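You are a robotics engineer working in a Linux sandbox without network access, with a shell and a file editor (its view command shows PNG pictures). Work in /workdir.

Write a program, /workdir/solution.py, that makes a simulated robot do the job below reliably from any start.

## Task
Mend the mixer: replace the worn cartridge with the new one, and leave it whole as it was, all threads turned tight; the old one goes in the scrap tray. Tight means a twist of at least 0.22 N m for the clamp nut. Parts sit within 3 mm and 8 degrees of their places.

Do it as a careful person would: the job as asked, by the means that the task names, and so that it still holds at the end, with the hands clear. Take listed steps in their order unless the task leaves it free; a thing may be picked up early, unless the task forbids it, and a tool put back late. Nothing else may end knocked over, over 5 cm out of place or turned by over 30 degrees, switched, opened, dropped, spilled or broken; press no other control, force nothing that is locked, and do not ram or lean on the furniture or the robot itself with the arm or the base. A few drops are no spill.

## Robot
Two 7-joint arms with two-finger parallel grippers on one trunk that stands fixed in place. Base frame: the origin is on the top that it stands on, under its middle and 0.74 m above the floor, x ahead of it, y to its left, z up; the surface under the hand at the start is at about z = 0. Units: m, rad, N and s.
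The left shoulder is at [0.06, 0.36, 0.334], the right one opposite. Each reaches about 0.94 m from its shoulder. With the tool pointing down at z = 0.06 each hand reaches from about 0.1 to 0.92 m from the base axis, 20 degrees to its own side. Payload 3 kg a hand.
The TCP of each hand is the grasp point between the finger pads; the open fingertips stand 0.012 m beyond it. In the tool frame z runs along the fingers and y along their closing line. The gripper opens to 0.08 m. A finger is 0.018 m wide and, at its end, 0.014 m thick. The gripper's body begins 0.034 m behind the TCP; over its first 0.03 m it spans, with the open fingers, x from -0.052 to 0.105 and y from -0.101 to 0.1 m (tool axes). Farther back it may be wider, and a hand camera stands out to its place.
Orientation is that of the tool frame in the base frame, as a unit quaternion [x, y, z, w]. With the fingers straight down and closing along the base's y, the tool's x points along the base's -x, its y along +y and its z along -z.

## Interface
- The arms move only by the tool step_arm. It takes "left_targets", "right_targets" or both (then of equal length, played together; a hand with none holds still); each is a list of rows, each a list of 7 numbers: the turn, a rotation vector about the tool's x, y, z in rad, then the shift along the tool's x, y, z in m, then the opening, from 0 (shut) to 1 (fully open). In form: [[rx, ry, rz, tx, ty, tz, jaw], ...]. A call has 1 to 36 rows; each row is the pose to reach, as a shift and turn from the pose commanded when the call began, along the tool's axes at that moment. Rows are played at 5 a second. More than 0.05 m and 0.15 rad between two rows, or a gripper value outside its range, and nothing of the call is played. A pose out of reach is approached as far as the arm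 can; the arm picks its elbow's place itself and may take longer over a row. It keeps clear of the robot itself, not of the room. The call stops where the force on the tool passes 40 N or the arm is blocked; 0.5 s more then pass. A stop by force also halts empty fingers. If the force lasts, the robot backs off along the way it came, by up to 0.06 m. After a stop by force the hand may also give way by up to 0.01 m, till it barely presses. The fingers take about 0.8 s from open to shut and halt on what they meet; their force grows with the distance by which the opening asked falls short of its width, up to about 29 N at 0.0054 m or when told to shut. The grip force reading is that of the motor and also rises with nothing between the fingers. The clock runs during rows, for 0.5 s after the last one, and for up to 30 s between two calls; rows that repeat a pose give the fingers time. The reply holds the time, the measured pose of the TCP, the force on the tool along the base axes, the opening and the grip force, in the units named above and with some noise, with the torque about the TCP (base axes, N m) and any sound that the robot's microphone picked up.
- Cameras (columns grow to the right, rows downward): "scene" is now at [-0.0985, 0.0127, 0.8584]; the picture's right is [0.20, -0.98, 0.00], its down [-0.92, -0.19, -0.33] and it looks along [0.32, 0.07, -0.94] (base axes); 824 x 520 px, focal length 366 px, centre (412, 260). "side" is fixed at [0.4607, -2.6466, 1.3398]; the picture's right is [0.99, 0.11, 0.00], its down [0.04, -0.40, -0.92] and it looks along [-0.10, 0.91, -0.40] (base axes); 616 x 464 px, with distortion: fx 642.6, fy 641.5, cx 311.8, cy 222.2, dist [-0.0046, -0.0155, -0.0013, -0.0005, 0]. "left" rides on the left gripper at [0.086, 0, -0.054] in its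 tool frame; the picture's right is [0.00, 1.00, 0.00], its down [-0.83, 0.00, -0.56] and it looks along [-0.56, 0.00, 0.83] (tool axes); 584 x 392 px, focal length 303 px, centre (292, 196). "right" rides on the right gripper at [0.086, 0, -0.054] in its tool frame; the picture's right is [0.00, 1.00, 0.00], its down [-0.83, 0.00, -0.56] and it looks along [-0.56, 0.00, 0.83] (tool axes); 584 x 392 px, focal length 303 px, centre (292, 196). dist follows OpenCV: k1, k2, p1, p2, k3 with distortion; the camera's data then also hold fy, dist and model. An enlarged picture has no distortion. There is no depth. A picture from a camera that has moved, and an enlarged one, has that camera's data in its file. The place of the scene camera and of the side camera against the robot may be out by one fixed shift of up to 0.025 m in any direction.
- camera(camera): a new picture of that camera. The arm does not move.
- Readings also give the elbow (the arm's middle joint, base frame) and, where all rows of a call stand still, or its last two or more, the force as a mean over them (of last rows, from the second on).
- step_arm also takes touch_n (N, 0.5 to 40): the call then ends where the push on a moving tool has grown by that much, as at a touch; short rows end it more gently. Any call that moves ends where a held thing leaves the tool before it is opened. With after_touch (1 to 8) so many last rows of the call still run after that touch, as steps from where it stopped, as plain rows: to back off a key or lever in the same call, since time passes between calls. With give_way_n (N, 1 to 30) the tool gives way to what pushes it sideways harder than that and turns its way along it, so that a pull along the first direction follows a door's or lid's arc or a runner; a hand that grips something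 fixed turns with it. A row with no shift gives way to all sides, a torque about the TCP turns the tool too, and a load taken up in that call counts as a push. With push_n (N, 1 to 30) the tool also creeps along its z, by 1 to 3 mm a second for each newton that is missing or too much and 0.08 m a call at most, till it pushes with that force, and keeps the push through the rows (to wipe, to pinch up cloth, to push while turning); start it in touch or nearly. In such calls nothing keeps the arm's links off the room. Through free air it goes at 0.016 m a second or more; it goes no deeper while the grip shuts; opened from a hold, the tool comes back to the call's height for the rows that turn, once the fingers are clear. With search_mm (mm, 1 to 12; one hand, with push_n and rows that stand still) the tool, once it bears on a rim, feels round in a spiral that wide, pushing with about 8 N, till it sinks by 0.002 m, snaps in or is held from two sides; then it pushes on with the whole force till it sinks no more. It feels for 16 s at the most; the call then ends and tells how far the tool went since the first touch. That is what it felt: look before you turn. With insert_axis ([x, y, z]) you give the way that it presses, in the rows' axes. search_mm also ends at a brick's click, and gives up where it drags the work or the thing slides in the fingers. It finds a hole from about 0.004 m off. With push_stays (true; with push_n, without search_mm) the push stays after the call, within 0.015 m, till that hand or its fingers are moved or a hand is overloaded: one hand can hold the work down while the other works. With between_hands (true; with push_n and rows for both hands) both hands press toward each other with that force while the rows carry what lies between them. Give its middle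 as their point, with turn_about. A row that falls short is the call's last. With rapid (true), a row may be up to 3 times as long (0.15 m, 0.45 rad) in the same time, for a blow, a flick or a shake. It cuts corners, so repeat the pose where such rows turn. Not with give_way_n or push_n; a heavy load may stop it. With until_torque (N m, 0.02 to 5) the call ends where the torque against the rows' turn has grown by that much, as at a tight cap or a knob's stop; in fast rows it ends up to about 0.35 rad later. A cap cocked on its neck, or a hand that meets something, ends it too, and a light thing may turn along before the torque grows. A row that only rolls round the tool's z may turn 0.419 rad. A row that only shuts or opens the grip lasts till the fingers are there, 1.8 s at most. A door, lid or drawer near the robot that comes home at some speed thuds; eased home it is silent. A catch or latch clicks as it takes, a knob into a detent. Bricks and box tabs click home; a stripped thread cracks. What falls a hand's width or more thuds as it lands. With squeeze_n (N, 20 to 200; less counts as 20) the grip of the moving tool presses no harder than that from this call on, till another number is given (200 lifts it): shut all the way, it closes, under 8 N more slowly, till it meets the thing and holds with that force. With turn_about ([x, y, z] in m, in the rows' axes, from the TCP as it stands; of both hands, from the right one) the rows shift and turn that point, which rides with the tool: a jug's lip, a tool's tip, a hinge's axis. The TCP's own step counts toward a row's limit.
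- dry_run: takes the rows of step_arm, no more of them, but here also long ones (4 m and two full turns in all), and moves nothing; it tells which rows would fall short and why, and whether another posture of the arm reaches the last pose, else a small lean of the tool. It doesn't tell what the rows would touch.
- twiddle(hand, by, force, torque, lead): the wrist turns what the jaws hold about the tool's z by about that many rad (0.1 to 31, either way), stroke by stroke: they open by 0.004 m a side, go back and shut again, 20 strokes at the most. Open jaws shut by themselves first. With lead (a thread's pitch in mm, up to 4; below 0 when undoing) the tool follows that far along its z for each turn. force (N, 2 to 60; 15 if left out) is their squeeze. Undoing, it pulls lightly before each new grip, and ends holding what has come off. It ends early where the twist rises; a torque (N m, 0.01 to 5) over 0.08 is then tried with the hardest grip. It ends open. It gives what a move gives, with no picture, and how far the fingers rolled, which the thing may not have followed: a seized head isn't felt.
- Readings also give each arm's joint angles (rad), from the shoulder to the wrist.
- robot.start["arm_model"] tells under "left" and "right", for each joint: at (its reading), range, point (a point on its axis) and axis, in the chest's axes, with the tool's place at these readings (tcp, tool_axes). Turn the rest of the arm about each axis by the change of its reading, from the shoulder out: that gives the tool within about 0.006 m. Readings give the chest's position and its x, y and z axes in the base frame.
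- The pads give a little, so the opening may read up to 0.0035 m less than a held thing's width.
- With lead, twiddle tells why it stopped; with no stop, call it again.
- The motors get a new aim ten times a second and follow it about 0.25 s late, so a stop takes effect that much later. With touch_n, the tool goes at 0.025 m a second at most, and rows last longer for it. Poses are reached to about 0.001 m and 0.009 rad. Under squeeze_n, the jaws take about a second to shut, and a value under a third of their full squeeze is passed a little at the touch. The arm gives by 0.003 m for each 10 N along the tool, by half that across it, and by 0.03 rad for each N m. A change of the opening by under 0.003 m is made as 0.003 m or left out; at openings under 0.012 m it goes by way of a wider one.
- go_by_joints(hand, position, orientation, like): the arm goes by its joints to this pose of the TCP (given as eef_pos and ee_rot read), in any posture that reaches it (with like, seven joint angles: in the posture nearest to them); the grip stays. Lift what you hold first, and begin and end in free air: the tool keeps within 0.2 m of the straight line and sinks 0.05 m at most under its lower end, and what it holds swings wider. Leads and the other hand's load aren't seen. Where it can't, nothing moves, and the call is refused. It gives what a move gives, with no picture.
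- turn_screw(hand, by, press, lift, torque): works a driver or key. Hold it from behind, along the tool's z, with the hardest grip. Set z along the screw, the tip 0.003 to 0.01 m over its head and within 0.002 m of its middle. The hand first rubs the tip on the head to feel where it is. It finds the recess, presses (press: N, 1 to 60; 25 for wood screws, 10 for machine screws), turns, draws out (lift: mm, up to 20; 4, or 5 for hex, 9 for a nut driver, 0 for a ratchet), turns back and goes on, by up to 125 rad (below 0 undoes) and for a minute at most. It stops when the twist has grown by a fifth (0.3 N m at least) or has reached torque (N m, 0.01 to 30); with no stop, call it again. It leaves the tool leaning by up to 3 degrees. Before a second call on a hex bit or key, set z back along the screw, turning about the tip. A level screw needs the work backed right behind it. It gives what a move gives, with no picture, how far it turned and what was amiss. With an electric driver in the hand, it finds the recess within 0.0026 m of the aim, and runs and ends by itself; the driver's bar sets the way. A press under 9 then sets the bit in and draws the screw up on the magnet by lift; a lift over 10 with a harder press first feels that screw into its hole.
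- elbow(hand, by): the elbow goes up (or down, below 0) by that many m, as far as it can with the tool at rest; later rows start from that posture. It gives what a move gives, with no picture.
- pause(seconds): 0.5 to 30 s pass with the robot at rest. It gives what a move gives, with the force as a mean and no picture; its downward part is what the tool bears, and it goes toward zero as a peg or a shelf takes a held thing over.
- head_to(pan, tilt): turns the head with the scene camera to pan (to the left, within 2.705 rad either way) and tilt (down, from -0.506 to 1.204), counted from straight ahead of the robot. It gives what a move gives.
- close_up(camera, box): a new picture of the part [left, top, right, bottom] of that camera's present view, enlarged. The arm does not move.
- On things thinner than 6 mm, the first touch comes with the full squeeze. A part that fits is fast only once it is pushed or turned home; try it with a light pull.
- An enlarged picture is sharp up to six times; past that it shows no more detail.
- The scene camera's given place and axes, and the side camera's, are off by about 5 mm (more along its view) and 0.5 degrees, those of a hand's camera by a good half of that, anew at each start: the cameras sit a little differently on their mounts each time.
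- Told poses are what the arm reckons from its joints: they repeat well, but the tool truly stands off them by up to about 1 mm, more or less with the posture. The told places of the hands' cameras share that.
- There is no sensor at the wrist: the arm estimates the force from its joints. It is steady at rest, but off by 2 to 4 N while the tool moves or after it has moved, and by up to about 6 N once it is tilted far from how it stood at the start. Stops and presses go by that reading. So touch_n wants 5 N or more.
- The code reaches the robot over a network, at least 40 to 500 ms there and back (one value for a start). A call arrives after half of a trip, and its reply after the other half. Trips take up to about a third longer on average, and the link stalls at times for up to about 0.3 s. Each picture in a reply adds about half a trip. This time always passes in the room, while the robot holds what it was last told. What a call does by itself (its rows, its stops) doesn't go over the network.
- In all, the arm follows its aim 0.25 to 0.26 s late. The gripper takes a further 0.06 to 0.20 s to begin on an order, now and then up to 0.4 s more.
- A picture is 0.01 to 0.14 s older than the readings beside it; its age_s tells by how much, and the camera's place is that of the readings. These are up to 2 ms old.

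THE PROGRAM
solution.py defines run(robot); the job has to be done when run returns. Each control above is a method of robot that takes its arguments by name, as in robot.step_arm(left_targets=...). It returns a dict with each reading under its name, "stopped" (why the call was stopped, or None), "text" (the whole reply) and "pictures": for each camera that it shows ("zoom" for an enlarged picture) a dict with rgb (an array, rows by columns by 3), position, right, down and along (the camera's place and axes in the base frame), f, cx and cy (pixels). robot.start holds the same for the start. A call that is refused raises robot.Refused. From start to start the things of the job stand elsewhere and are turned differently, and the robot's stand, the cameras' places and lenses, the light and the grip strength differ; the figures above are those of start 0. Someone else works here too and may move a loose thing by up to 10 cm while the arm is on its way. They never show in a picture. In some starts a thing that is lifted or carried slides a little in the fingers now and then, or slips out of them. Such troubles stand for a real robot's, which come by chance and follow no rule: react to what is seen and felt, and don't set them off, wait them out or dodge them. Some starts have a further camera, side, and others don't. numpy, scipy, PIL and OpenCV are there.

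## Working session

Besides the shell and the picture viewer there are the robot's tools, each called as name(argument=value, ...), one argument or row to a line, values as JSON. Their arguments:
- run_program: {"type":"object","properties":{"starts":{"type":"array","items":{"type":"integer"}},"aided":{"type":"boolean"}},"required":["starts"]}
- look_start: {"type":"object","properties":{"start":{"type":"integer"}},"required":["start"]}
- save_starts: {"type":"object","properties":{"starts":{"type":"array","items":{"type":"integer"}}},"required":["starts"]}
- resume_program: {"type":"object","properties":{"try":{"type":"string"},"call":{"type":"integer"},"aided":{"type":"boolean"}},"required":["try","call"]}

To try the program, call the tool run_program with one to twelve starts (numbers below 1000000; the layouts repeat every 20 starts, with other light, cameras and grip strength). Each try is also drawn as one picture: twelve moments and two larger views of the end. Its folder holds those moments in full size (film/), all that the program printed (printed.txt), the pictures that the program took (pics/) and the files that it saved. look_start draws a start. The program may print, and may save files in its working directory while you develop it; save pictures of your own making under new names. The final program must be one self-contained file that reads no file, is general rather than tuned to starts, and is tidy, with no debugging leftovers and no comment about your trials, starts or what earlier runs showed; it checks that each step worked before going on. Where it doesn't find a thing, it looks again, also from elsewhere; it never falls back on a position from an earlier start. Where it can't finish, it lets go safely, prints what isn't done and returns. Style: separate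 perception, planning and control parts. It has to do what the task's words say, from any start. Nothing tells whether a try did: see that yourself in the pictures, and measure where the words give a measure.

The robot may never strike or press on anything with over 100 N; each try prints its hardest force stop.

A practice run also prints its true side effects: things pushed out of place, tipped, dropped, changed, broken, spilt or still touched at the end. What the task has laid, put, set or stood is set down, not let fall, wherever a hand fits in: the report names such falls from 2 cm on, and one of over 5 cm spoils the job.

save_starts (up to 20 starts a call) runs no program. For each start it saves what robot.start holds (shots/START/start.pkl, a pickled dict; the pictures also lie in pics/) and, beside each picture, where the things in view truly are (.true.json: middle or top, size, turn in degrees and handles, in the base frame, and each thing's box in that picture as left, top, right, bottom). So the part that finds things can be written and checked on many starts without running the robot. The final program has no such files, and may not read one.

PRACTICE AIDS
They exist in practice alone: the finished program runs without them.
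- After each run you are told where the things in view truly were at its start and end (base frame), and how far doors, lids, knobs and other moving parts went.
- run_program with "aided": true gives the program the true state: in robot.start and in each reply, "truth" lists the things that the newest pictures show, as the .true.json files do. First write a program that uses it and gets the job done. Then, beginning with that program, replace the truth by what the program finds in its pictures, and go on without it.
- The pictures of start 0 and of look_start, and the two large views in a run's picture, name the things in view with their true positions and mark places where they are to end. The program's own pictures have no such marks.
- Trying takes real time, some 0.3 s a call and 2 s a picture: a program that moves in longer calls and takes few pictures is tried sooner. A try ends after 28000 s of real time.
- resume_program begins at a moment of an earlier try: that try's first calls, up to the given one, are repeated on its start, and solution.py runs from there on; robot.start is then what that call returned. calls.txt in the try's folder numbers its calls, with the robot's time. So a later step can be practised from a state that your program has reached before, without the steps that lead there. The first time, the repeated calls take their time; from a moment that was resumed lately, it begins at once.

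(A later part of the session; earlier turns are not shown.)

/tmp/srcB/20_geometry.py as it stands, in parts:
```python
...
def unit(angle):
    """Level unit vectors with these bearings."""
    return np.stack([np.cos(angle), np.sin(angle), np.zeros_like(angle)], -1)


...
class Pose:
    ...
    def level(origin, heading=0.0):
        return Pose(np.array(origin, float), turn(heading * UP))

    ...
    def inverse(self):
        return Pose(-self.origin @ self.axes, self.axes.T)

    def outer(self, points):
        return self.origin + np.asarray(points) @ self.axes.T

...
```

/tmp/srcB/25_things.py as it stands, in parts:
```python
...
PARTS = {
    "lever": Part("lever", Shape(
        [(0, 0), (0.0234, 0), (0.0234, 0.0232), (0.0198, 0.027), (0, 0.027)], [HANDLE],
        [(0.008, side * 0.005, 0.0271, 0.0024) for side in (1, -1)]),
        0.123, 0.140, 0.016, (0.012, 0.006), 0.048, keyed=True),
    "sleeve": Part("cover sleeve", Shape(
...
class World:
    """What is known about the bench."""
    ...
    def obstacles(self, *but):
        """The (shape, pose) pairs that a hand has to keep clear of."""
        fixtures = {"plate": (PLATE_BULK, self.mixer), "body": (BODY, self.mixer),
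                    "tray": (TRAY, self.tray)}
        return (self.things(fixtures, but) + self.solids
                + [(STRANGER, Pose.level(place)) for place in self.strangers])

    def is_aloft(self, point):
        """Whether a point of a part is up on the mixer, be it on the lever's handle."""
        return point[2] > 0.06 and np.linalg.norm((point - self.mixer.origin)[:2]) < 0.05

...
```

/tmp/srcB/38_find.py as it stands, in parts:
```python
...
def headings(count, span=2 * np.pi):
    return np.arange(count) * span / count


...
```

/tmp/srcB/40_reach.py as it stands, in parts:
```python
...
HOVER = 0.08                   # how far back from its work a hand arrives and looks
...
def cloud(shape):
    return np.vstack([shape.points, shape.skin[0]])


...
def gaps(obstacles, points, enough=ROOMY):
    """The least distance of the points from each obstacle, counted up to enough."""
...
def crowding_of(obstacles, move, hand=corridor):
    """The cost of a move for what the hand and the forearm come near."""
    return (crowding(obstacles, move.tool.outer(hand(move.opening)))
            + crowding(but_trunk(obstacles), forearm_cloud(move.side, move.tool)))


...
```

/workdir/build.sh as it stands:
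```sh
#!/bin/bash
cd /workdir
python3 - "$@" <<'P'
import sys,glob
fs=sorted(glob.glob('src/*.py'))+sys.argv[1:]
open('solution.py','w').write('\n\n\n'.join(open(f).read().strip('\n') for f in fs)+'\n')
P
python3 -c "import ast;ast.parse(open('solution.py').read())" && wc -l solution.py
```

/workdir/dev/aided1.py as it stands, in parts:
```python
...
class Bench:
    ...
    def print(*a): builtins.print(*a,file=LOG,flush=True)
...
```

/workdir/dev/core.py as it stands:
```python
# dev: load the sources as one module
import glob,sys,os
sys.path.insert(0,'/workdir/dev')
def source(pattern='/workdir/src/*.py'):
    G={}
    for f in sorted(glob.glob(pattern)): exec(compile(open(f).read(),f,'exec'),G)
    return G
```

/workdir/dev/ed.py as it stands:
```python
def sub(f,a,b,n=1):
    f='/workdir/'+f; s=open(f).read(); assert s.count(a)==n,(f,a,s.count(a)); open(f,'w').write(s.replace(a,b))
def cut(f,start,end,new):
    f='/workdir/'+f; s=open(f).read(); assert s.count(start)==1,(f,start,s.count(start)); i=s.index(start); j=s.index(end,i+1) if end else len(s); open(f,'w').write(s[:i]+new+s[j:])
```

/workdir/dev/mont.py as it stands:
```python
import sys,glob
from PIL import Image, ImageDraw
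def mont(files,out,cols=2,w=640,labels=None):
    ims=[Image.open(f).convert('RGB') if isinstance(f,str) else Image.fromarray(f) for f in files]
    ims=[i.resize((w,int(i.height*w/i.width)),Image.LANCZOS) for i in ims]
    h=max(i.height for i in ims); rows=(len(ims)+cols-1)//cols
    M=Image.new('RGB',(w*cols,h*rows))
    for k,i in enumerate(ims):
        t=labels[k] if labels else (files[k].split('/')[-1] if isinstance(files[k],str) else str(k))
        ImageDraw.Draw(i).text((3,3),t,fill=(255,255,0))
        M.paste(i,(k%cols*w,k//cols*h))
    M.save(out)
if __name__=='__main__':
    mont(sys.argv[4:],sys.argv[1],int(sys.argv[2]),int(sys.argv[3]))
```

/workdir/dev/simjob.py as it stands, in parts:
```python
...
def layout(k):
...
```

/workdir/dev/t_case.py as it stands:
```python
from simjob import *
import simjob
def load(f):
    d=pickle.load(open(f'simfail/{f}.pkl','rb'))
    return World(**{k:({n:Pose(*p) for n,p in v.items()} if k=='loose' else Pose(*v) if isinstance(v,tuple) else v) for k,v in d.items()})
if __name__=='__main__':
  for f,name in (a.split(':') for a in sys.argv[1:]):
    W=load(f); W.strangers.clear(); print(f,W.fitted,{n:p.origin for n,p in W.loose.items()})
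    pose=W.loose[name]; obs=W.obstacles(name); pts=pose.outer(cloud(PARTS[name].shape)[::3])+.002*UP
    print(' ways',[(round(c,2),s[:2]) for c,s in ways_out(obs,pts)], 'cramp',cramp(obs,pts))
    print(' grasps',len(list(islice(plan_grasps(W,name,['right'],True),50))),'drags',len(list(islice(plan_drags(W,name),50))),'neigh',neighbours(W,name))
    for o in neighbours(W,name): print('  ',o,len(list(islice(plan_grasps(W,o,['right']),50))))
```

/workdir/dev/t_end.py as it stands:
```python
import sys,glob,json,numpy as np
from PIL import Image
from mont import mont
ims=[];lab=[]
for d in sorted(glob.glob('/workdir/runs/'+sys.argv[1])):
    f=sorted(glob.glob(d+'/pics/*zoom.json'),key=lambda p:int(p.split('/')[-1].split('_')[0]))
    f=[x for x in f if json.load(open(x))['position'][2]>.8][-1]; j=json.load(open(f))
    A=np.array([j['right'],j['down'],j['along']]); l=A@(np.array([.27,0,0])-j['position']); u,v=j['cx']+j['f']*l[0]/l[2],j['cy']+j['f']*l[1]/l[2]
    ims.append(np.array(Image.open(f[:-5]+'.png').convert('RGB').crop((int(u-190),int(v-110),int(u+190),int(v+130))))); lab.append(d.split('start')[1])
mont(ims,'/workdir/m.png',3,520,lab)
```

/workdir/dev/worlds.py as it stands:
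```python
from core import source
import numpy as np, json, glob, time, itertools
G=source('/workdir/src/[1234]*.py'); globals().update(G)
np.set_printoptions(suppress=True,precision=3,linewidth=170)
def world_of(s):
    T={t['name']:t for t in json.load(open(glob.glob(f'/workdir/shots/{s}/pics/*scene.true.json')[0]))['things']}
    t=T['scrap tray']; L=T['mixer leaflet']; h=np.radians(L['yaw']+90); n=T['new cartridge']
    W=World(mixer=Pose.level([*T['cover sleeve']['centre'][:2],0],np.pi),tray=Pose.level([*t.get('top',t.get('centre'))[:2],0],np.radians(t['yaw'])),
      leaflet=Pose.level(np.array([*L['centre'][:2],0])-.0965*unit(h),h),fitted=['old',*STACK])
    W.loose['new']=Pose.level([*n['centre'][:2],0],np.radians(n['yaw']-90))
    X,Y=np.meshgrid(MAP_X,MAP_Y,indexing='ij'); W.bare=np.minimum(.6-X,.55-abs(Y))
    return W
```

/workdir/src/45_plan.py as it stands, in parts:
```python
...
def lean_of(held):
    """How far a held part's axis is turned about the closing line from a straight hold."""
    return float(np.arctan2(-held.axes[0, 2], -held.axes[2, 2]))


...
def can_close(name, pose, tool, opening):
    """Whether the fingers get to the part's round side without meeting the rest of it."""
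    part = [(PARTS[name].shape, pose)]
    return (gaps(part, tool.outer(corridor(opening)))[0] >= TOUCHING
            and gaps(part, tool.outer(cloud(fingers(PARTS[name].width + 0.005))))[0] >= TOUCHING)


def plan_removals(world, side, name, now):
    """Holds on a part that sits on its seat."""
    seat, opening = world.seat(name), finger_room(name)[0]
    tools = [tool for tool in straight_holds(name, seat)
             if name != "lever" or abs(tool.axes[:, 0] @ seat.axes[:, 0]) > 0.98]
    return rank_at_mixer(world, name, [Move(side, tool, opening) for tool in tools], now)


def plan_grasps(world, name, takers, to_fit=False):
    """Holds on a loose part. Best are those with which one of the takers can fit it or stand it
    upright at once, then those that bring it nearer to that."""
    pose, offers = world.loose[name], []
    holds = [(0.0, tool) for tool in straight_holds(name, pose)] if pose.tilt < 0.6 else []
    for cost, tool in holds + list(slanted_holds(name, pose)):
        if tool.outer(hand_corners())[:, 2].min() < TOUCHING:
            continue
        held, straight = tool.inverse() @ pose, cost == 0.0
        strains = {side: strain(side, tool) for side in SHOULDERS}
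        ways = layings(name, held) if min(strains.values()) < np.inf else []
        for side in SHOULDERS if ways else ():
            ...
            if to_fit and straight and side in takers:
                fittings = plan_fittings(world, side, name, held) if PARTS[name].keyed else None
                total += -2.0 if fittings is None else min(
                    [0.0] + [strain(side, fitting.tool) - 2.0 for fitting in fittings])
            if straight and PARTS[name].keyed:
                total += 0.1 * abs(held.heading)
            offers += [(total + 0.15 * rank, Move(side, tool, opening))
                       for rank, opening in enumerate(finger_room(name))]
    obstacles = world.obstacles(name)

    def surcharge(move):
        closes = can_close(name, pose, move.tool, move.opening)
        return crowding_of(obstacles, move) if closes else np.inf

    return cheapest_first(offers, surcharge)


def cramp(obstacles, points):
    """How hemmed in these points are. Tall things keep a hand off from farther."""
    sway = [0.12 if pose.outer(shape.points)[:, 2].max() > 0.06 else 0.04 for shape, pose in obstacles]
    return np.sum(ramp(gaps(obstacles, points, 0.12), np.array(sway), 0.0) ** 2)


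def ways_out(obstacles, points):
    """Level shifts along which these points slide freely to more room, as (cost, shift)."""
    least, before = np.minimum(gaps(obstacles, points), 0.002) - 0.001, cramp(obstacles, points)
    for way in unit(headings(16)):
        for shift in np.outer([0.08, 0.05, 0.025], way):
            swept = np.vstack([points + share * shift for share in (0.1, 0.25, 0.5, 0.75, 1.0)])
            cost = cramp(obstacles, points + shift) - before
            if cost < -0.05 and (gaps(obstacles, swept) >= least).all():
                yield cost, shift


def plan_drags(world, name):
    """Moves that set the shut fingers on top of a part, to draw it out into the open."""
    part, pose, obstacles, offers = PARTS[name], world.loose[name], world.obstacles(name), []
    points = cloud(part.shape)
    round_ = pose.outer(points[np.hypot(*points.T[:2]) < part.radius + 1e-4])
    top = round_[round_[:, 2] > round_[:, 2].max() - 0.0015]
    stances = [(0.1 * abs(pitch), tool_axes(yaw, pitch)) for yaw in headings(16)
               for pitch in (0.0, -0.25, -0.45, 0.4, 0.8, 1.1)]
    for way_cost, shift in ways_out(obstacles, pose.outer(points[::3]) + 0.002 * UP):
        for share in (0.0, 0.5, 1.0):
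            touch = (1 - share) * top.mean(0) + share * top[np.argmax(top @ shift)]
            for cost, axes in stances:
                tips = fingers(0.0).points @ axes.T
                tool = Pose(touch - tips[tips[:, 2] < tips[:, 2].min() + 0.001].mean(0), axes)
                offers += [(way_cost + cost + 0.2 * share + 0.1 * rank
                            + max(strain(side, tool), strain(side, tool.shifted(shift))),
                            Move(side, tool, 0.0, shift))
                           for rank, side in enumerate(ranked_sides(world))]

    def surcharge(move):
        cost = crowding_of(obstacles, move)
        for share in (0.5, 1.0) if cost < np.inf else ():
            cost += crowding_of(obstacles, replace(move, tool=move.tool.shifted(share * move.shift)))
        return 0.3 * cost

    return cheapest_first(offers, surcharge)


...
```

View /workdir/m.png

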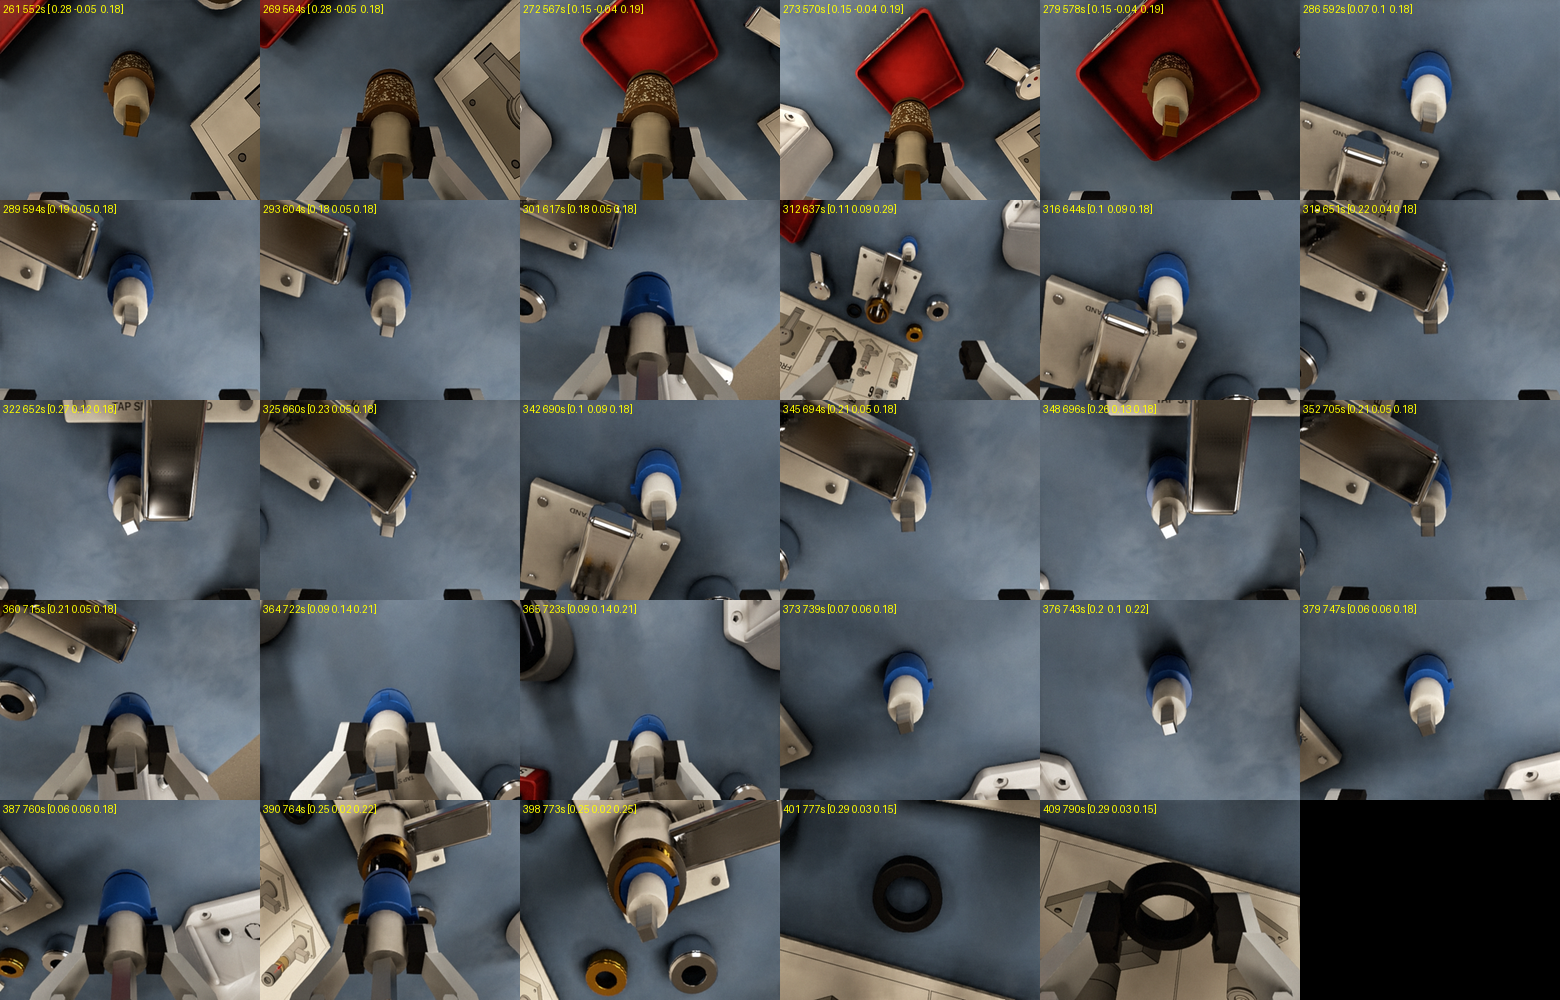

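```bash
cd /workdir/dev; sed -n '/^class Arm/,$p' ../src/50_control.py | sed -n 1,125p; cat > t_snag.py <<'EOF'
from simjob import *
W,rng=layout(12); W.fitted=[]; W.loose={'lever':Pose.level([.32,-.04,0],np.pi),'sleeve':Pose.level([.28,.24,0]),'nut':Pose.level([.38,.22,0]),'ring':Pose.level([.38,.03,0])}
for name,dx,dy in (('new',-.095,.028),('new',-.088,.028),('new',-.095,.031),('new',-.11,.0),('nut',-.11,.03),('sleeve',-.115,.03),('ring',-.105,.02),('ring',-.09,-.03)):
    W2=World(**{k:(v.copy() if isinstance(v,(list,dict)) else v) for k,v in W.__dict__.items()})
    pose=W2.loose[name]=Pose.level(W.mixer.origin+[dx,dy,0],1.0); obs=W2.obstacles(name); pts=pose.outer(cloud(PARTS[name].shape)); t=time.process_time()
    mv=list(islice(plan_grasps(W2,name,['right'],True),4)); t=time.process_time()-t
    print(name,dx,dy,f'{t:.1f}s',[(round(np.degrees(lean_of(m.tool.inverse()@pose))),round(1000*gaps(obs,np.vstack([pts-b*m.tool.axes[:,2] for b in np.arange(.005,.08,.005)])).min(),1)) for m in mv])
EOF
export OMP_NUM_THREADS=1 OPENBLAS_NUM_THREADS=1; python3 t_snag.py | sed 's/np.float64//g'
```

```text
class Arm:
    """One arm. Rows are counted from where the tool is measured to be, so that each call takes
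    out what the last one left over."""
    ROWS_A_CALL = 22

    def __init__(self, robot, side):
        self.robot, self.side = robot, side
        self.sounds = ""
        self.read(robot.start)
        self.jaw = min(1.0, self.opening / FULL_OPENING)

    def read(self, reply):
        def reading(name):
            return reply[f"{self.side}_{name}"]

        self.tool = Pose(np.array(reading("eef_pos"), float),
                         Rotation.from_quat(reading("ee_rot")).as_matrix())
        self.opening, self.joints = reading("opening"), reading("joint angles")
        self.sounds += "".join(line for line in reply["text"].splitlines() if line.startswith("heard"))

    @property
    def stance(self):
        stance = stance_of(self.side, self.tool)
        stance[3] = self.joints[6] + wrap(stance[3] - self.joints[6])
        return stance

    @property
    def is_numb(self):
        """With its upper arm near upright, as it is for near work, and turned about itself, an arm
        tells forces poorly and chatters on whatever is fixed."""
        distance = stance_of(self.side, backed(self.tool, HINGE_BACK))[0]
        return abs(self.joints[2]) > np.interp(distance, (0.4, 0.6), (0.4, 1.0))

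    @property
    def heard_it_latch(self):
        """Whether the last sound of a push fit was its snap, and not the pop with which it comes off."""
        return self.sounds.rfind("snap") > self.sounds.rfind("pop")

    def call(self, control, **arguments):
        """Use one of the robot's controls. Gives why it stopped, or an empty text."""
        try:
            reply = getattr(self.robot, control)(**arguments)
        except self.robot.Refused as refusal:
            raise Stopped(f"the {self.side} arm refused a move: {refusal}") from refusal
        self.read(reply)
        stop = reply["stopped"] or ""
        if "left the tool" in stop:
            raise Slipped(f"a part slipped out of the {self.side} hand")
        if "out of reach" in reply["text"]:
            raise Stopped(f"the {self.side} arm fell short")
        return stop

    def rows(self, poses):
        """The rows for these poses, with turns that run on past half a turn."""
        rows, last = [], np.zeros(3)
        for pose in poses:
            step = self.tool.inverse() @ pose
            short = Rotation.from_matrix(step.axes).as_rotvec()
            long = short * (1 - 2 * np.pi / max(np.linalg.norm(short), 1e-9))
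            last = short if np.linalg.norm(short - last) <= np.linalg.norm(long - last) else long
            rows.append([float(value) for value in (*last, *step.origin, self.jaw)])
        return {f"{self.side}_targets": rows}

    def can_follow(self, poses):
        picks = np.unique(np.linspace(0, len(poses) - 1, 34).round().astype(int))
        try:
            return "fall short" not in self.robot.dry_run(**self.rows([poses[i] for i in picks]))["text"]
        except self.robot.Refused:
            return False

    def follow(self, poses, touch=None):
        """Go through these poses. With touch (N) the move ends at that push; tells whether it did."""
        options = {} if touch is None else {"touch_n": touch}
        for first in range(0, len(poses), self.ROWS_A_CALL):
            stop = self.call("step_arm", **self.rows(poses[first:first + self.ROWS_A_CALL]), **options)
            if "as much as was asked" in stop:
                return True
            if stop:
                raise Stopped(f"the {self.side} hand was stopped: {stop}")
        return False

    def travel(self, poses, opening=None):
        """Go through these poses and come to rest, opening an empty hand on the way."""
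        if opening is not None:
            self.jaw = opening / FULL_OPENING
        self.follow(poses + poses[-1:] * 2)

    def line_to(self, goal, stride=0.025):
        way, swing = goal.origin - self.tool.origin, turn_between(self.tool.axes, goal.axes)
        count = int(max(np.linalg.norm(way) / stride, np.linalg.norm(swing) / 0.1)) + 1
        return [self.tool.turned(share * swing).shifted(share * way)
                for share in np.arange(1, count + 1) / count]

    def move_to(self, goal, stride=0.025):
        self.travel(self.line_to(goal, stride))

    def rise_to(self, height):
        self.move_to(self.tool.shifted(max(0.0, height - self.tool.origin[2]) * UP))

    def draw_back(self):
        """Come level toward the shoulder, into the middle of the arm's reach."""
        distance, azimuth = self.stance[:2]
        self.move_to(self.tool.shifted(min(0.0, 0.5 - distance) * unit(azimuth)))

    def feel_to(self, goal, force=7.0, stride=0.002):
        """Go slowly and straight toward a pose. Tells whether something stopped the tool."""
        return self.follow(self.line_to(goal, stride), force)

    def close_in(self, goal, steps=3):
        """Come to a pose along the tool, ending in short steps that each correct the last."""
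        for left in range(steps, -1, -1):
            if self.feel_to(backed(goal, 0.003 * left), 14.0, 0.005):
                raise Trouble(f"the {self.side} hand met something on its way in")

    def set_opening(self, opening, wait=0):
        self.jaw = min(1.0, opening / FULL_OPENING)
        self.follow([self.tool] * (1 + wait))

    def press(self, force, **options):
        """Push along the tool with this force, standing still otherwise."""
        self.call("step_arm", **self.rows([self.tool] * 5), push_n=force, **options)

    def press_on(self, depth):
        """Add to a push by aiming this much deeper."""
        self.follow([backed(self.tool, -depth)] * 4)
new -0.095 0.028 0.6s [(-4, (-2.5)), (0, (-4.4)), (0, (-4.4)), (0, (-4.4))]
new -0.088 0.028 0.9s [(0, (-4.8)), (-4, (-2.8)), (0, (-4.8)), (4, (-5.2))]
new -0.095 0.031 0.7s [(-4, (0.1)), (0, (-1.8)), (0, (-1.8)), (0, (-1.8))]
new -0.11 0.0 0.5s [(0, (-4.4)), (0, (-4.4)), (0, (-4.4)), (0, (-4.4))]
nut -0.11 0.03 1.2s [(20, (6.6)), (24, (9.0)), (20, (6.6)), (24, (9.0))]
sleeve -0.115 0.03 2.1s [(0, (-2.5)), (0, (-2.5)), (16, (3.2)), (16, (3.2))]
ring -0.105 0.02 0.5s []
ring -0.09 -0.03 0.9s []
```

```bash
cd /workdir/dev; cat > t_tmp.py <<'EOF'
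from ed import *
sub('src/45_plan.py','''def plan_removals(world, side, name, now):''','''def slides_freely(obstacles, points, shift):
    """Whether these points can make this shift without running into anything."""
    swept = np.vstack([points + share * shift for share in (0.1, 0.25, 0.5, 0.75, 1.0)])
    return (gaps(obstacles, swept) >= gaps(obstacles, points, 0.002) - 0.001).all()


def plan_removals(world, side, name, now):''')
sub('src/45_plan.py','''    upright at once, then those that bring it nearer to that."""
''','''    upright at once, then those that bring it nearer to that. Last come those in which it would
    catch on something as the hand backs off."""
''')
sub('src/45_plan.py','''    obstacles = world.obstacles(name)

    def surcharge(move):
        closes = can_close(name, pose, move.tool, move.opening)
        return crowding_of(obstacles, move) if closes else np.inf
''','''    obstacles, points = world.obstacles(name), pose.outer(cloud(PARTS[name].shape)[::3])

    def surcharge(move):
        closes = can_close(name, pose, move.tool, move.opening)
        cost = crowding_of(obstacles, move) if closes else np.inf
        if cost == np.inf or world.is_aloft(pose.origin):
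            return cost
        return cost + 3.0 * (not slides_freely(obstacles, points, -HOVER * move.tool.axes[:, 2]))
''')
cut('src/45_plan.py','    least, before = np.minimum(gaps(obstacles, points), 0.002)','def plan_drags','''    before = cramp(obstacles, points)
    for way, length in product(unit(headings(16)), (0.08, 0.05, 0.025)):
        cost = cramp(obstacles, points + length * way) - before
        if cost < -0.05 and slides_freely(obstacles, points, length * way):
            yield cost, length * way


''')
EOF
python3 t_tmp.py; diff ../old/src_final2/45_plan.py ../src/45_plan.py; export OMP_NUM_THREADS=1 OPENBLAS_NUM_THREADS=1; python3 t_snag.py | sed 's/np.float64//g'; python3 t_case.py drop126:ring | cut -c1-200
```

```text
119a120,125
> def slides_freely(obstacles, points, shift):
>     """Whether these points can make this shift without running into anything."""
>     swept = np.vstack([points + share * shift for share in (0.1, 0.25, 0.5, 0.75, 1.0)])
>     return (gaps(obstacles, swept) >= gaps(obstacles, points, 0.002) - 0.001).all()
> 
> 
130c136,137
<     upright at once, then those that bring it nearer to that."""
---
>     upright at once, then those that bring it nearer to that. Last come those in which it would
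>     catch on something as the hand backs off."""
150c157
<     obstacles = world.obstacles(name)
---
>     obstacles, points = world.obstacles(name), pose.outer(cloud(PARTS[name].shape)[::3])
154c161,164
<         return crowding_of(obstacles, move) if closes else np.inf
---
>         cost = crowding_of(obstacles, move) if closes else np.inf
>         if cost == np.inf or world.is_aloft(pose.origin):
>             return cost
>         return cost + 3.0 * (not slides_freely(obstacles, points, -HOVER * move.tool.axes[:, 2]))
167,173c177,181
<     least, before = np.minimum(gaps(obstacles, points), 0.002) - 0.001, cramp(obstacles, points)
<     for way in unit(headings(16)):
<         for shift in np.outer([0.08, 0.05, 0.025], way):
<             swept = np.vstack([points + share * shift for share in (0.1, 0.25, 0.5, 0.75, 1.0)])
<             cost = cramp(obstacles, points + shift) - before
<             if cost < -0.05 and (gaps(obstacles, swept) >= least).all():
<                 yield cost, shift
---
>     before = cramp(obstacles, points)
>     for way, length in product(unit(headings(16)), (0.08, 0.05, 0.025)):
>         cost = cramp(obstacles, points + length * way) - before
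>         if cost < -0.05 and slides_freely(obstacles, points, length * way):
>             yield cost, length * way
new -0.095 0.028 1.5s [(-12, (0.8)), (-12, (0.8)), (-12, (0.8)), (-12, (0.8))]
new -0.088 0.028 1.9s [(-12, (0.8)), (-12, (0.8)), (-12, (0.8)), (-12, (0.8))]
new -0.095 0.031 1.0s [(-8, (2.0)), (-8, (1.3)), (-8, (2.0)), (-8, (1.3))]
new -0.11 0.0 1.8s [(12, (1.3)), (12, (1.3)), (16, (3.2)), (12, (1.2))]
nut -0.11 0.03 1.2s [(20, (6.6)), (24, (9.0)), (20, (6.6)), (24, (9.0))]
sleeve -0.115 0.03 2.2s [(16, (3.2)), (16, (3.2)), (20, (5.2)), (20, (5.2))]
ring -0.105 0.02 0.5s []
ring -0.09 -0.03 0.9s []
drop126 ['new'] {'lever': array([0.419, 0.042, 0.   ]), 'sleeve': array([0.419, 0.141, 0.   ]), 'nut': array([ 0.4 , -0.06,  0.  ]), 'ring': array([0.187, 0.148, 0.   ]), 'old': array([ 0.255, -0.099,
 ways [(np.float64(-0.71), array([0.031, 0.074])), (np.float64(-0.65), array([0.  , 0.08])), (np.float64(-0.51), array([0.  , 0.05])), (np.float64(-0.14), array([0.   , 0.025])), (np.float64(-0.53), a
 grasps 0 drags 6 neigh []
```

```bash
cd /workdir/dev; export OMP_NUM_THREADS=1 OPENBLAS_NUM_THREADS=1; (REFUSE=0.1 G=12 W=500 python3 simjob.py 'range(200,260)' > sim_real.txt 2>&1; KIND=drop G=7 W=200 python3 simdrop.py 'range(100,300)' > sim_drop.txt 2>&1) & sleep 575; cat sim_real.txt sim_drop.txt | cut -c1-240
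```

```text
60 ok 60 grips [21 37  2] cpu 7
105 m[0.282 0.101] t[ 0.283 -0.201] l[0.515 0.148] FAIL no hand gets at the pressure ring 0 drop:ring@(0.189,0.101)t90 !no hand gets at the pressure ring !no hand gets at the pressure ring !no hand gets at the pressure ring
120 m[0.282 0.   ] t[ 0.166 -0.138] l[ 0.452 -0.057] FAIL no hand gets at the pressure ring 0 drop:ring@(0.205,-0.001)t90 !no hand gets at the pressure ring !no hand gets at the pressure ring !no hand gets at the pressure ring
```

```bash
cd /workdir/dev; sleep 575; pgrep -f simdrop | wc -l
```

```text
0
```

```bash
cd /workdir/dev; for i in $(seq 56); do pgrep -f simdrop.py >/dev/null || break; sleep 10; done; cat sim_drop.txt | cut -c1-220
```

```text
105 m[0.282 0.101] t[ 0.283 -0.201] l[0.515 0.148] FAIL no hand gets at the pressure ring 0 drop:ring@(0.189,0.101)t90 !no hand gets at the pressure ring !no hand gets at the pressure ring !no hand gets at the pressure r
120 m[0.282 0.   ] t[ 0.166 -0.138] l[ 0.452 -0.057] FAIL no hand gets at the pressure ring 0 drop:ring@(0.205,-0.001)t90 !no hand gets at the pressure ring !no hand gets at the pressure ring !no hand gets at the pressur
227 m[0.183 0.   ] t[ 0.164 -0.245] l[0.412 0.006] FAIL no hand gets at the clamp nut 0 drop:nut@(0.060,0.054)t180 !no hand gets at the clamp nut !no hand gets at the clamp nut !no hand gets at the clamp nut
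261 m[0.181 0.101] t[ 0.099 -0.131] l[0.325 0.119] ok 11 drop:nut@(0.127,0.225)t180 r^lever v(0.42,-0.28) DRAG nut r^nut/-160 v(0.22,0.24)__ r^nut/-156 v(0.26,0.30)__ r^nut/-152 v(0.54,-0.20)_ r^nut/-122 v(0.22,0.24)_ r^
281 m[0.182 0.1  ] t[ 0.107 -0.127] l[0.315 0.117] FAIL no hand gets at the clamp nut 0 drop:nut@(0.089,0.072)t180 !no hand gets at the clamp nut !no hand gets at the clamp nut !no hand gets at the clamp nut
200 ok 196 acts [ 4 58 52 49 18  9  7  2  0  0  0  1] cpu 9
```

```bash
cd /workdir; ./build.sh; python3 dev/lint.py; md5sum solution.py; rm -rf old/src_final3; cp -r src old/src_final3
```

```text
2473 solution.py
unused: ['run']
attrs never read: []
undefined: set()
long lines: []
['                print(f"trying again: {trouble}")', '            print(f"Stopped: {trouble}. Not done:", "; ".join(what for what, _ in steps[index:]))', '    print("The mixer is whole again, and the worn cartridge is in the scrap tray.")']
9b16348b39ade0938c3f738e2f2473f1  solution.py
```

run_program(
  starts=[162,163,164,165,166,167,168,169,170,171],
)

```text
start 162: the program ran to its end; ended at 848 s after 353 calls; force stops 0; side effects: none; picture: runs/059_start162/film.png
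truly, at the start (base frame, m): new cartridge middle [0.385, 0.057, 0.036], turned 131.0 degrees; cover sleeve middle [0.282, 0.1, 0.104], turned -90.0 degrees; mixer lever middle [0.252, 0.1, 0.139], turned -90.0 degrees; scrap tray top [0.156, -0.042, 0.004], turned -124.0 degrees; mixer leaflet middle [0.589, 0.048, 0.133], turned -88.0 degrees
truly, at the end (base frame, m): new cartridge middle [0.28, 0.1, 0.104], turned -89.0 degrees; cover sleeve middle [0.282, 0.1, 0.104], turned -95.0 degrees; mixer lever middle [0.252, 0.1, 0.139], turned -90.0 degrees; worn cartridge middle [0.155, -0.042, 0.04], turned -100.0 degrees; scrap tray top [0.156, -0.042, 0.004], turned -124.0 degrees
The mixer is whole again, and the worn cartridge is in the scrap tray.

start 163: the program ran to its end; ended at 843 s after 388 calls; force stops 0; side effects: none; picture: runs/059_start163/film.png
truly, at the start (base frame, m): new cartridge middle [0.276, 0.172, 0.036], turned -100.0 degrees; cover sleeve middle [0.232, 0.05, 0.104], turned -90.0 degrees; mixer lever middle [0.202, 0.05, 0.139], turned -90.0 degrees; scrap tray top [0.336, -0.133, 0.004], turned -75.0 degrees; mixer leaflet middle [0.574, 0.127, 0.133], turned -84.0 degrees; scrap tray middle [0.336, -0.133, 0.014], turned -75.0 degrees
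truly, at the end (base frame, m): new cartridge middle [0.23, 0.05, 0.104], turned -90.0 degrees; cover sleeve middle [0.232, 0.05, 0.104], turned -84.0 degrees; mixer lever middle [0.202, 0.05, 0.139], turned -90.0 degrees; worn cartridge middle [0.335, -0.134, 0.04], turned -86.0 degrees; scrap tray top [0.336, -0.133, 0.004], turned -75.0 degrees
trying again: a part slipped out of the right hand
The mixer is whole again, and the worn cartridge is in the scrap tray.

start 164: the program ran to its end; ended at 866 s after 402 calls; force stops 0; side effects: none; picture: runs/059_start164/film.png
truly, at the start (base frame, m): new cartridge middle [0.364, 0.132, 0.036], turned -63.0 degrees; cover sleeve middle [0.282, 0.1, 0.104], turned -90.0 degrees; mixer lever middle [0.252, 0.1, 0.139], turned -90.0 degrees; scrap tray top [0.25, -0.165, 0.004], turned -56.0 degrees; mixer leaflet middle [0.639, -0.005, 0.133], turned -86.0 degrees; scrap tray middle [0.25, -0.165, 0.014], turned -56.0 degrees
truly, at the end (base frame, m): new cartridge middle [0.281, 0.1, 0.104], turned -91.0 degrees; cover sleeve middle [0.282, 0.1, 0.104], turned -87.0 degrees; mixer lever middle [0.252, 0.1, 0.139], turned -90.0 degrees; worn cartridge middle [0.249, -0.167, 0.04], turned -80.0 degrees; scrap tray top [0.25, -0.165, 0.004], turned -56.0 degrees
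The mixer is whole again, and the worn cartridge is in the scrap tray.

start 165: the program ran to its end; ended at 878 s after 401 calls; force stops 0; side effects: none; picture: runs/059_start165/film.png
truly, at the start (base frame, m): new cartridge middle [0.123, 0.049, 0.036], turned -166.0 degrees; cover sleeve middle [0.282, 0.1, 0.104], turned -90.0 degrees; mixer lever middle [0.252, 0.1, 0.139], turned -90.0 degrees; scrap tray top [0.283, -0.2, 0.004], turned -97.0 degrees; mixer leaflet middle [0.609, 0.166, 0.133], turned -77.0 degrees
truly, at the end (base frame, m): cover sleeve middle [0.282, 0.1, 0.104], turned -86.0 degrees; mixer lever middle [0.252, 0.1, 0.139], turned -90.0 degrees; worn cartridge middle [0.278, -0.201, 0.04], turned -90.0 degrees; scrap tray top [0.283, -0.2, 0.004], turned -97.0 degrees
The mixer is whole again, and the worn cartridge is in the scrap tray.

start 166: the program ran to its end; ended at 849 s after 423 calls; force stops 0; side effects: none; picture: runs/059_start166/film.png
truly, at the start (base frame, m): new cartridge middle [0.135, 0.122, 0.036], turned -80.0 degrees; cover sleeve middle [0.282, 0.1, 0.104], turned -90.0 degrees; mixer lever middle [0.252, 0.1, 0.139], turned -90.0 degrees; scrap tray top [0.252, -0.094, 0.004], turned -97.0 degrees; mixer leaflet middle [0.602, 0.099, 0.133], turned -87.0 degrees
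truly, at the end (base frame, m): cover sleeve middle [0.282, 0.1, 0.104], turned -86.0 degrees; mixer lever middle [0.252, 0.1, 0.139], turned -90.0 degrees; worn cartridge middle [0.249, -0.093, 0.04], turned -85.0 degrees; scrap tray top [0.252, -0.094, 0.004], turned -97.0 degrees
trying again: a part slipped out of the right hand
The mixer is whole again, and the worn cartridge is in the scrap tray.

start 167: the program ran to its end; ended at 931 s after 424 calls; force stops 0; side effects: none; picture: runs/059_start167/film.png
truly, at the start (base frame, m): new cartridge middle [0.217, 0.182, 0.036], turned -145.0 degrees; cover sleeve middle [0.182, 0.0, 0.104], turned -90.0 degrees; mixer lever middle [0.152, 0.0, 0.139], turned -90.0 degrees; scrap tray top [0.159, -0.24, 0.004], turned -98.0 degrees; mixer leaflet middle [0.505, 0.009, 0.133], turned -84.0 degrees
truly, at the end (base frame, m): cover sleeve middle [0.182, 0.0, 0.104], turned -80.0 degrees; mixer lever middle [0.152, 0.0, 0.139], turned -90.0 degrees; worn cartridge middle [0.152, -0.252, 0.04], turned -150.0 degrees; scrap tray top [0.159, -0.24, 0.004], turned -98.0 degrees
trying again: a part slipped out of the right hand
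The mixer is whole again, and the worn cartridge is in the scrap tray.

start 168: the program ran to its end; ended at 1030 s after 445 calls; force stops 0; side effects: none; picture: runs/059_start168/film.png
truly, at the start (base frame, m): new cartridge middle [0.276, 0.157, 0.036], turned -58.0 degrees; cover sleeve middle [0.282, 0.0, 0.104], turned -90.0 degrees; mixer lever middle [0.252, 0.0, 0.139], turned -90.0 degrees; scrap tray top [0.166, -0.141, 0.004], turned -120.0 degrees; mixer leaflet middle [0.509, -0.03, 0.133], turned -110.0 degrees
truly, at the end (base frame, m): new cartridge middle [0.281, 0.0, 0.104], turned -91.0 degrees; cover sleeve middle [0.282, 0.0, 0.104], turned -65.0 degrees; mixer lever middle [0.252, 0.0, 0.139], turned -91.0 degrees; worn cartridge middle [0.167, -0.14, 0.04], turned -175.0 degrees; scrap tray top [0.166, -0.141, 0.004], turned -120.0 degrees
trying again: a part slipped out of the left hand
The mixer is whole again, and the worn cartridge is in the scrap tray.

start 169: the program ran to its end; ended at 940 s after 407 calls; force stops 0; side effects: none; picture: runs/059_start169/film.png
truly, at the start (base frame, m): new cartridge middle [0.157, 0.158, 0.036], turned 123.0 degrees; cover sleeve middle [0.282, 0.0, 0.104], turned -90.0 degrees; mixer lever middle [0.252, 0.0, 0.139], turned -90.0 degrees; scrap tray top [0.239, -0.231, 0.004], turned -124.0 degrees; mixer leaflet middle [0.495, 0.104, 0.133], turned -93.0 degrees
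truly, at the end (base frame, m): cover sleeve middle [0.282, 0.0, 0.104], turned -84.0 degrees; mixer lever middle [0.252, 0.0, 0.139], turned -90.0 degrees; worn cartridge middle [0.24, -0.229, 0.04], turned -121.0 degrees; scrap tray top [0.239, -0.231, 0.004], turned -124.0 degrees
The mixer is whole again, and the worn cartridge is in the scrap tray.

start 170: the program ran to its end; ended at 783 s after 359 calls; force stops 0; side effects: none; picture: runs/059_start170/film.png
truly, at the start (base frame, m): new cartridge middle [0.406, 0.185, 0.036], turned 123.0 degrees; cover sleeve middle [0.282, 0.15, 0.104], turned -90.0 degrees; mixer lever middle [0.252, 0.15, 0.139], turned -90.0 degrees; scrap tray top [0.35, -0.005, 0.004], turned -55.0 degrees; mixer leaflet middle [0.565, 0.142, 0.133], turned -86.0 degrees; scrap tray middle [0.35, -0.005, 0.014], turned -55.0 degrees
truly, at the end (base frame, m): new cartridge middle [0.281, 0.15, 0.104], turned -90.0 degrees; cover sleeve middle [0.282, 0.15, 0.104], turned -66.0 degrees; mixer lever middle [0.252, 0.15, 0.139], turned -89.0 degrees; worn cartridge middle [0.349, -0.006, 0.04], turned -84.0 degrees; scrap tray top [0.35, -0.005, 0.004], turned -55.0 degrees
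The mixer is whole again, and the worn cartridge is in the scrap tray.

start 171: the program ran to its end; ended at 901 s after 444 calls; force stops 0; side effects: none; picture: runs/059_start171/film.png
truly, at the start (base frame, m): new cartridge middle [0.291, 0.263, 0.036], turned 100.0 degrees; cover sleeve middle [0.282, 0.1, 0.104], turned -90.0 degrees; mixer lever middle [0.252, 0.1, 0.139], turned -90.0 degrees; scrap tray top [0.238, -0.115, 0.004], turned -123.0 degrees; mixer leaflet middle [0.52, 0.173, 0.133], turned -100.0 degrees
truly, at the end (base frame, m): cover sleeve middle [0.282, 0.1, 0.104], turned -16.0 degrees; mixer lever middle [0.252, 0.1, 0.139], turned -90.0 degrees; worn cartridge middle [0.244, -0.112, 0.04], turned -105.0 degrees; scrap tray top [0.238, -0.115, 0.004], turned -123.0 degrees; mixer leaflet middle [0.52, 0.173, 0.133], turned -100.0 degrees
trying again: the fingers did not close on the cover sleeve
The mixer is whole again, and the worn cartridge is in the scrap tray.
```

```bash
cd /workdir; md5sum solution.py; ls runs | tail -2
```

```text
9b16348b39ade0938c3f738e2f2473f1  solution.py
059_start170
059_start171
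```

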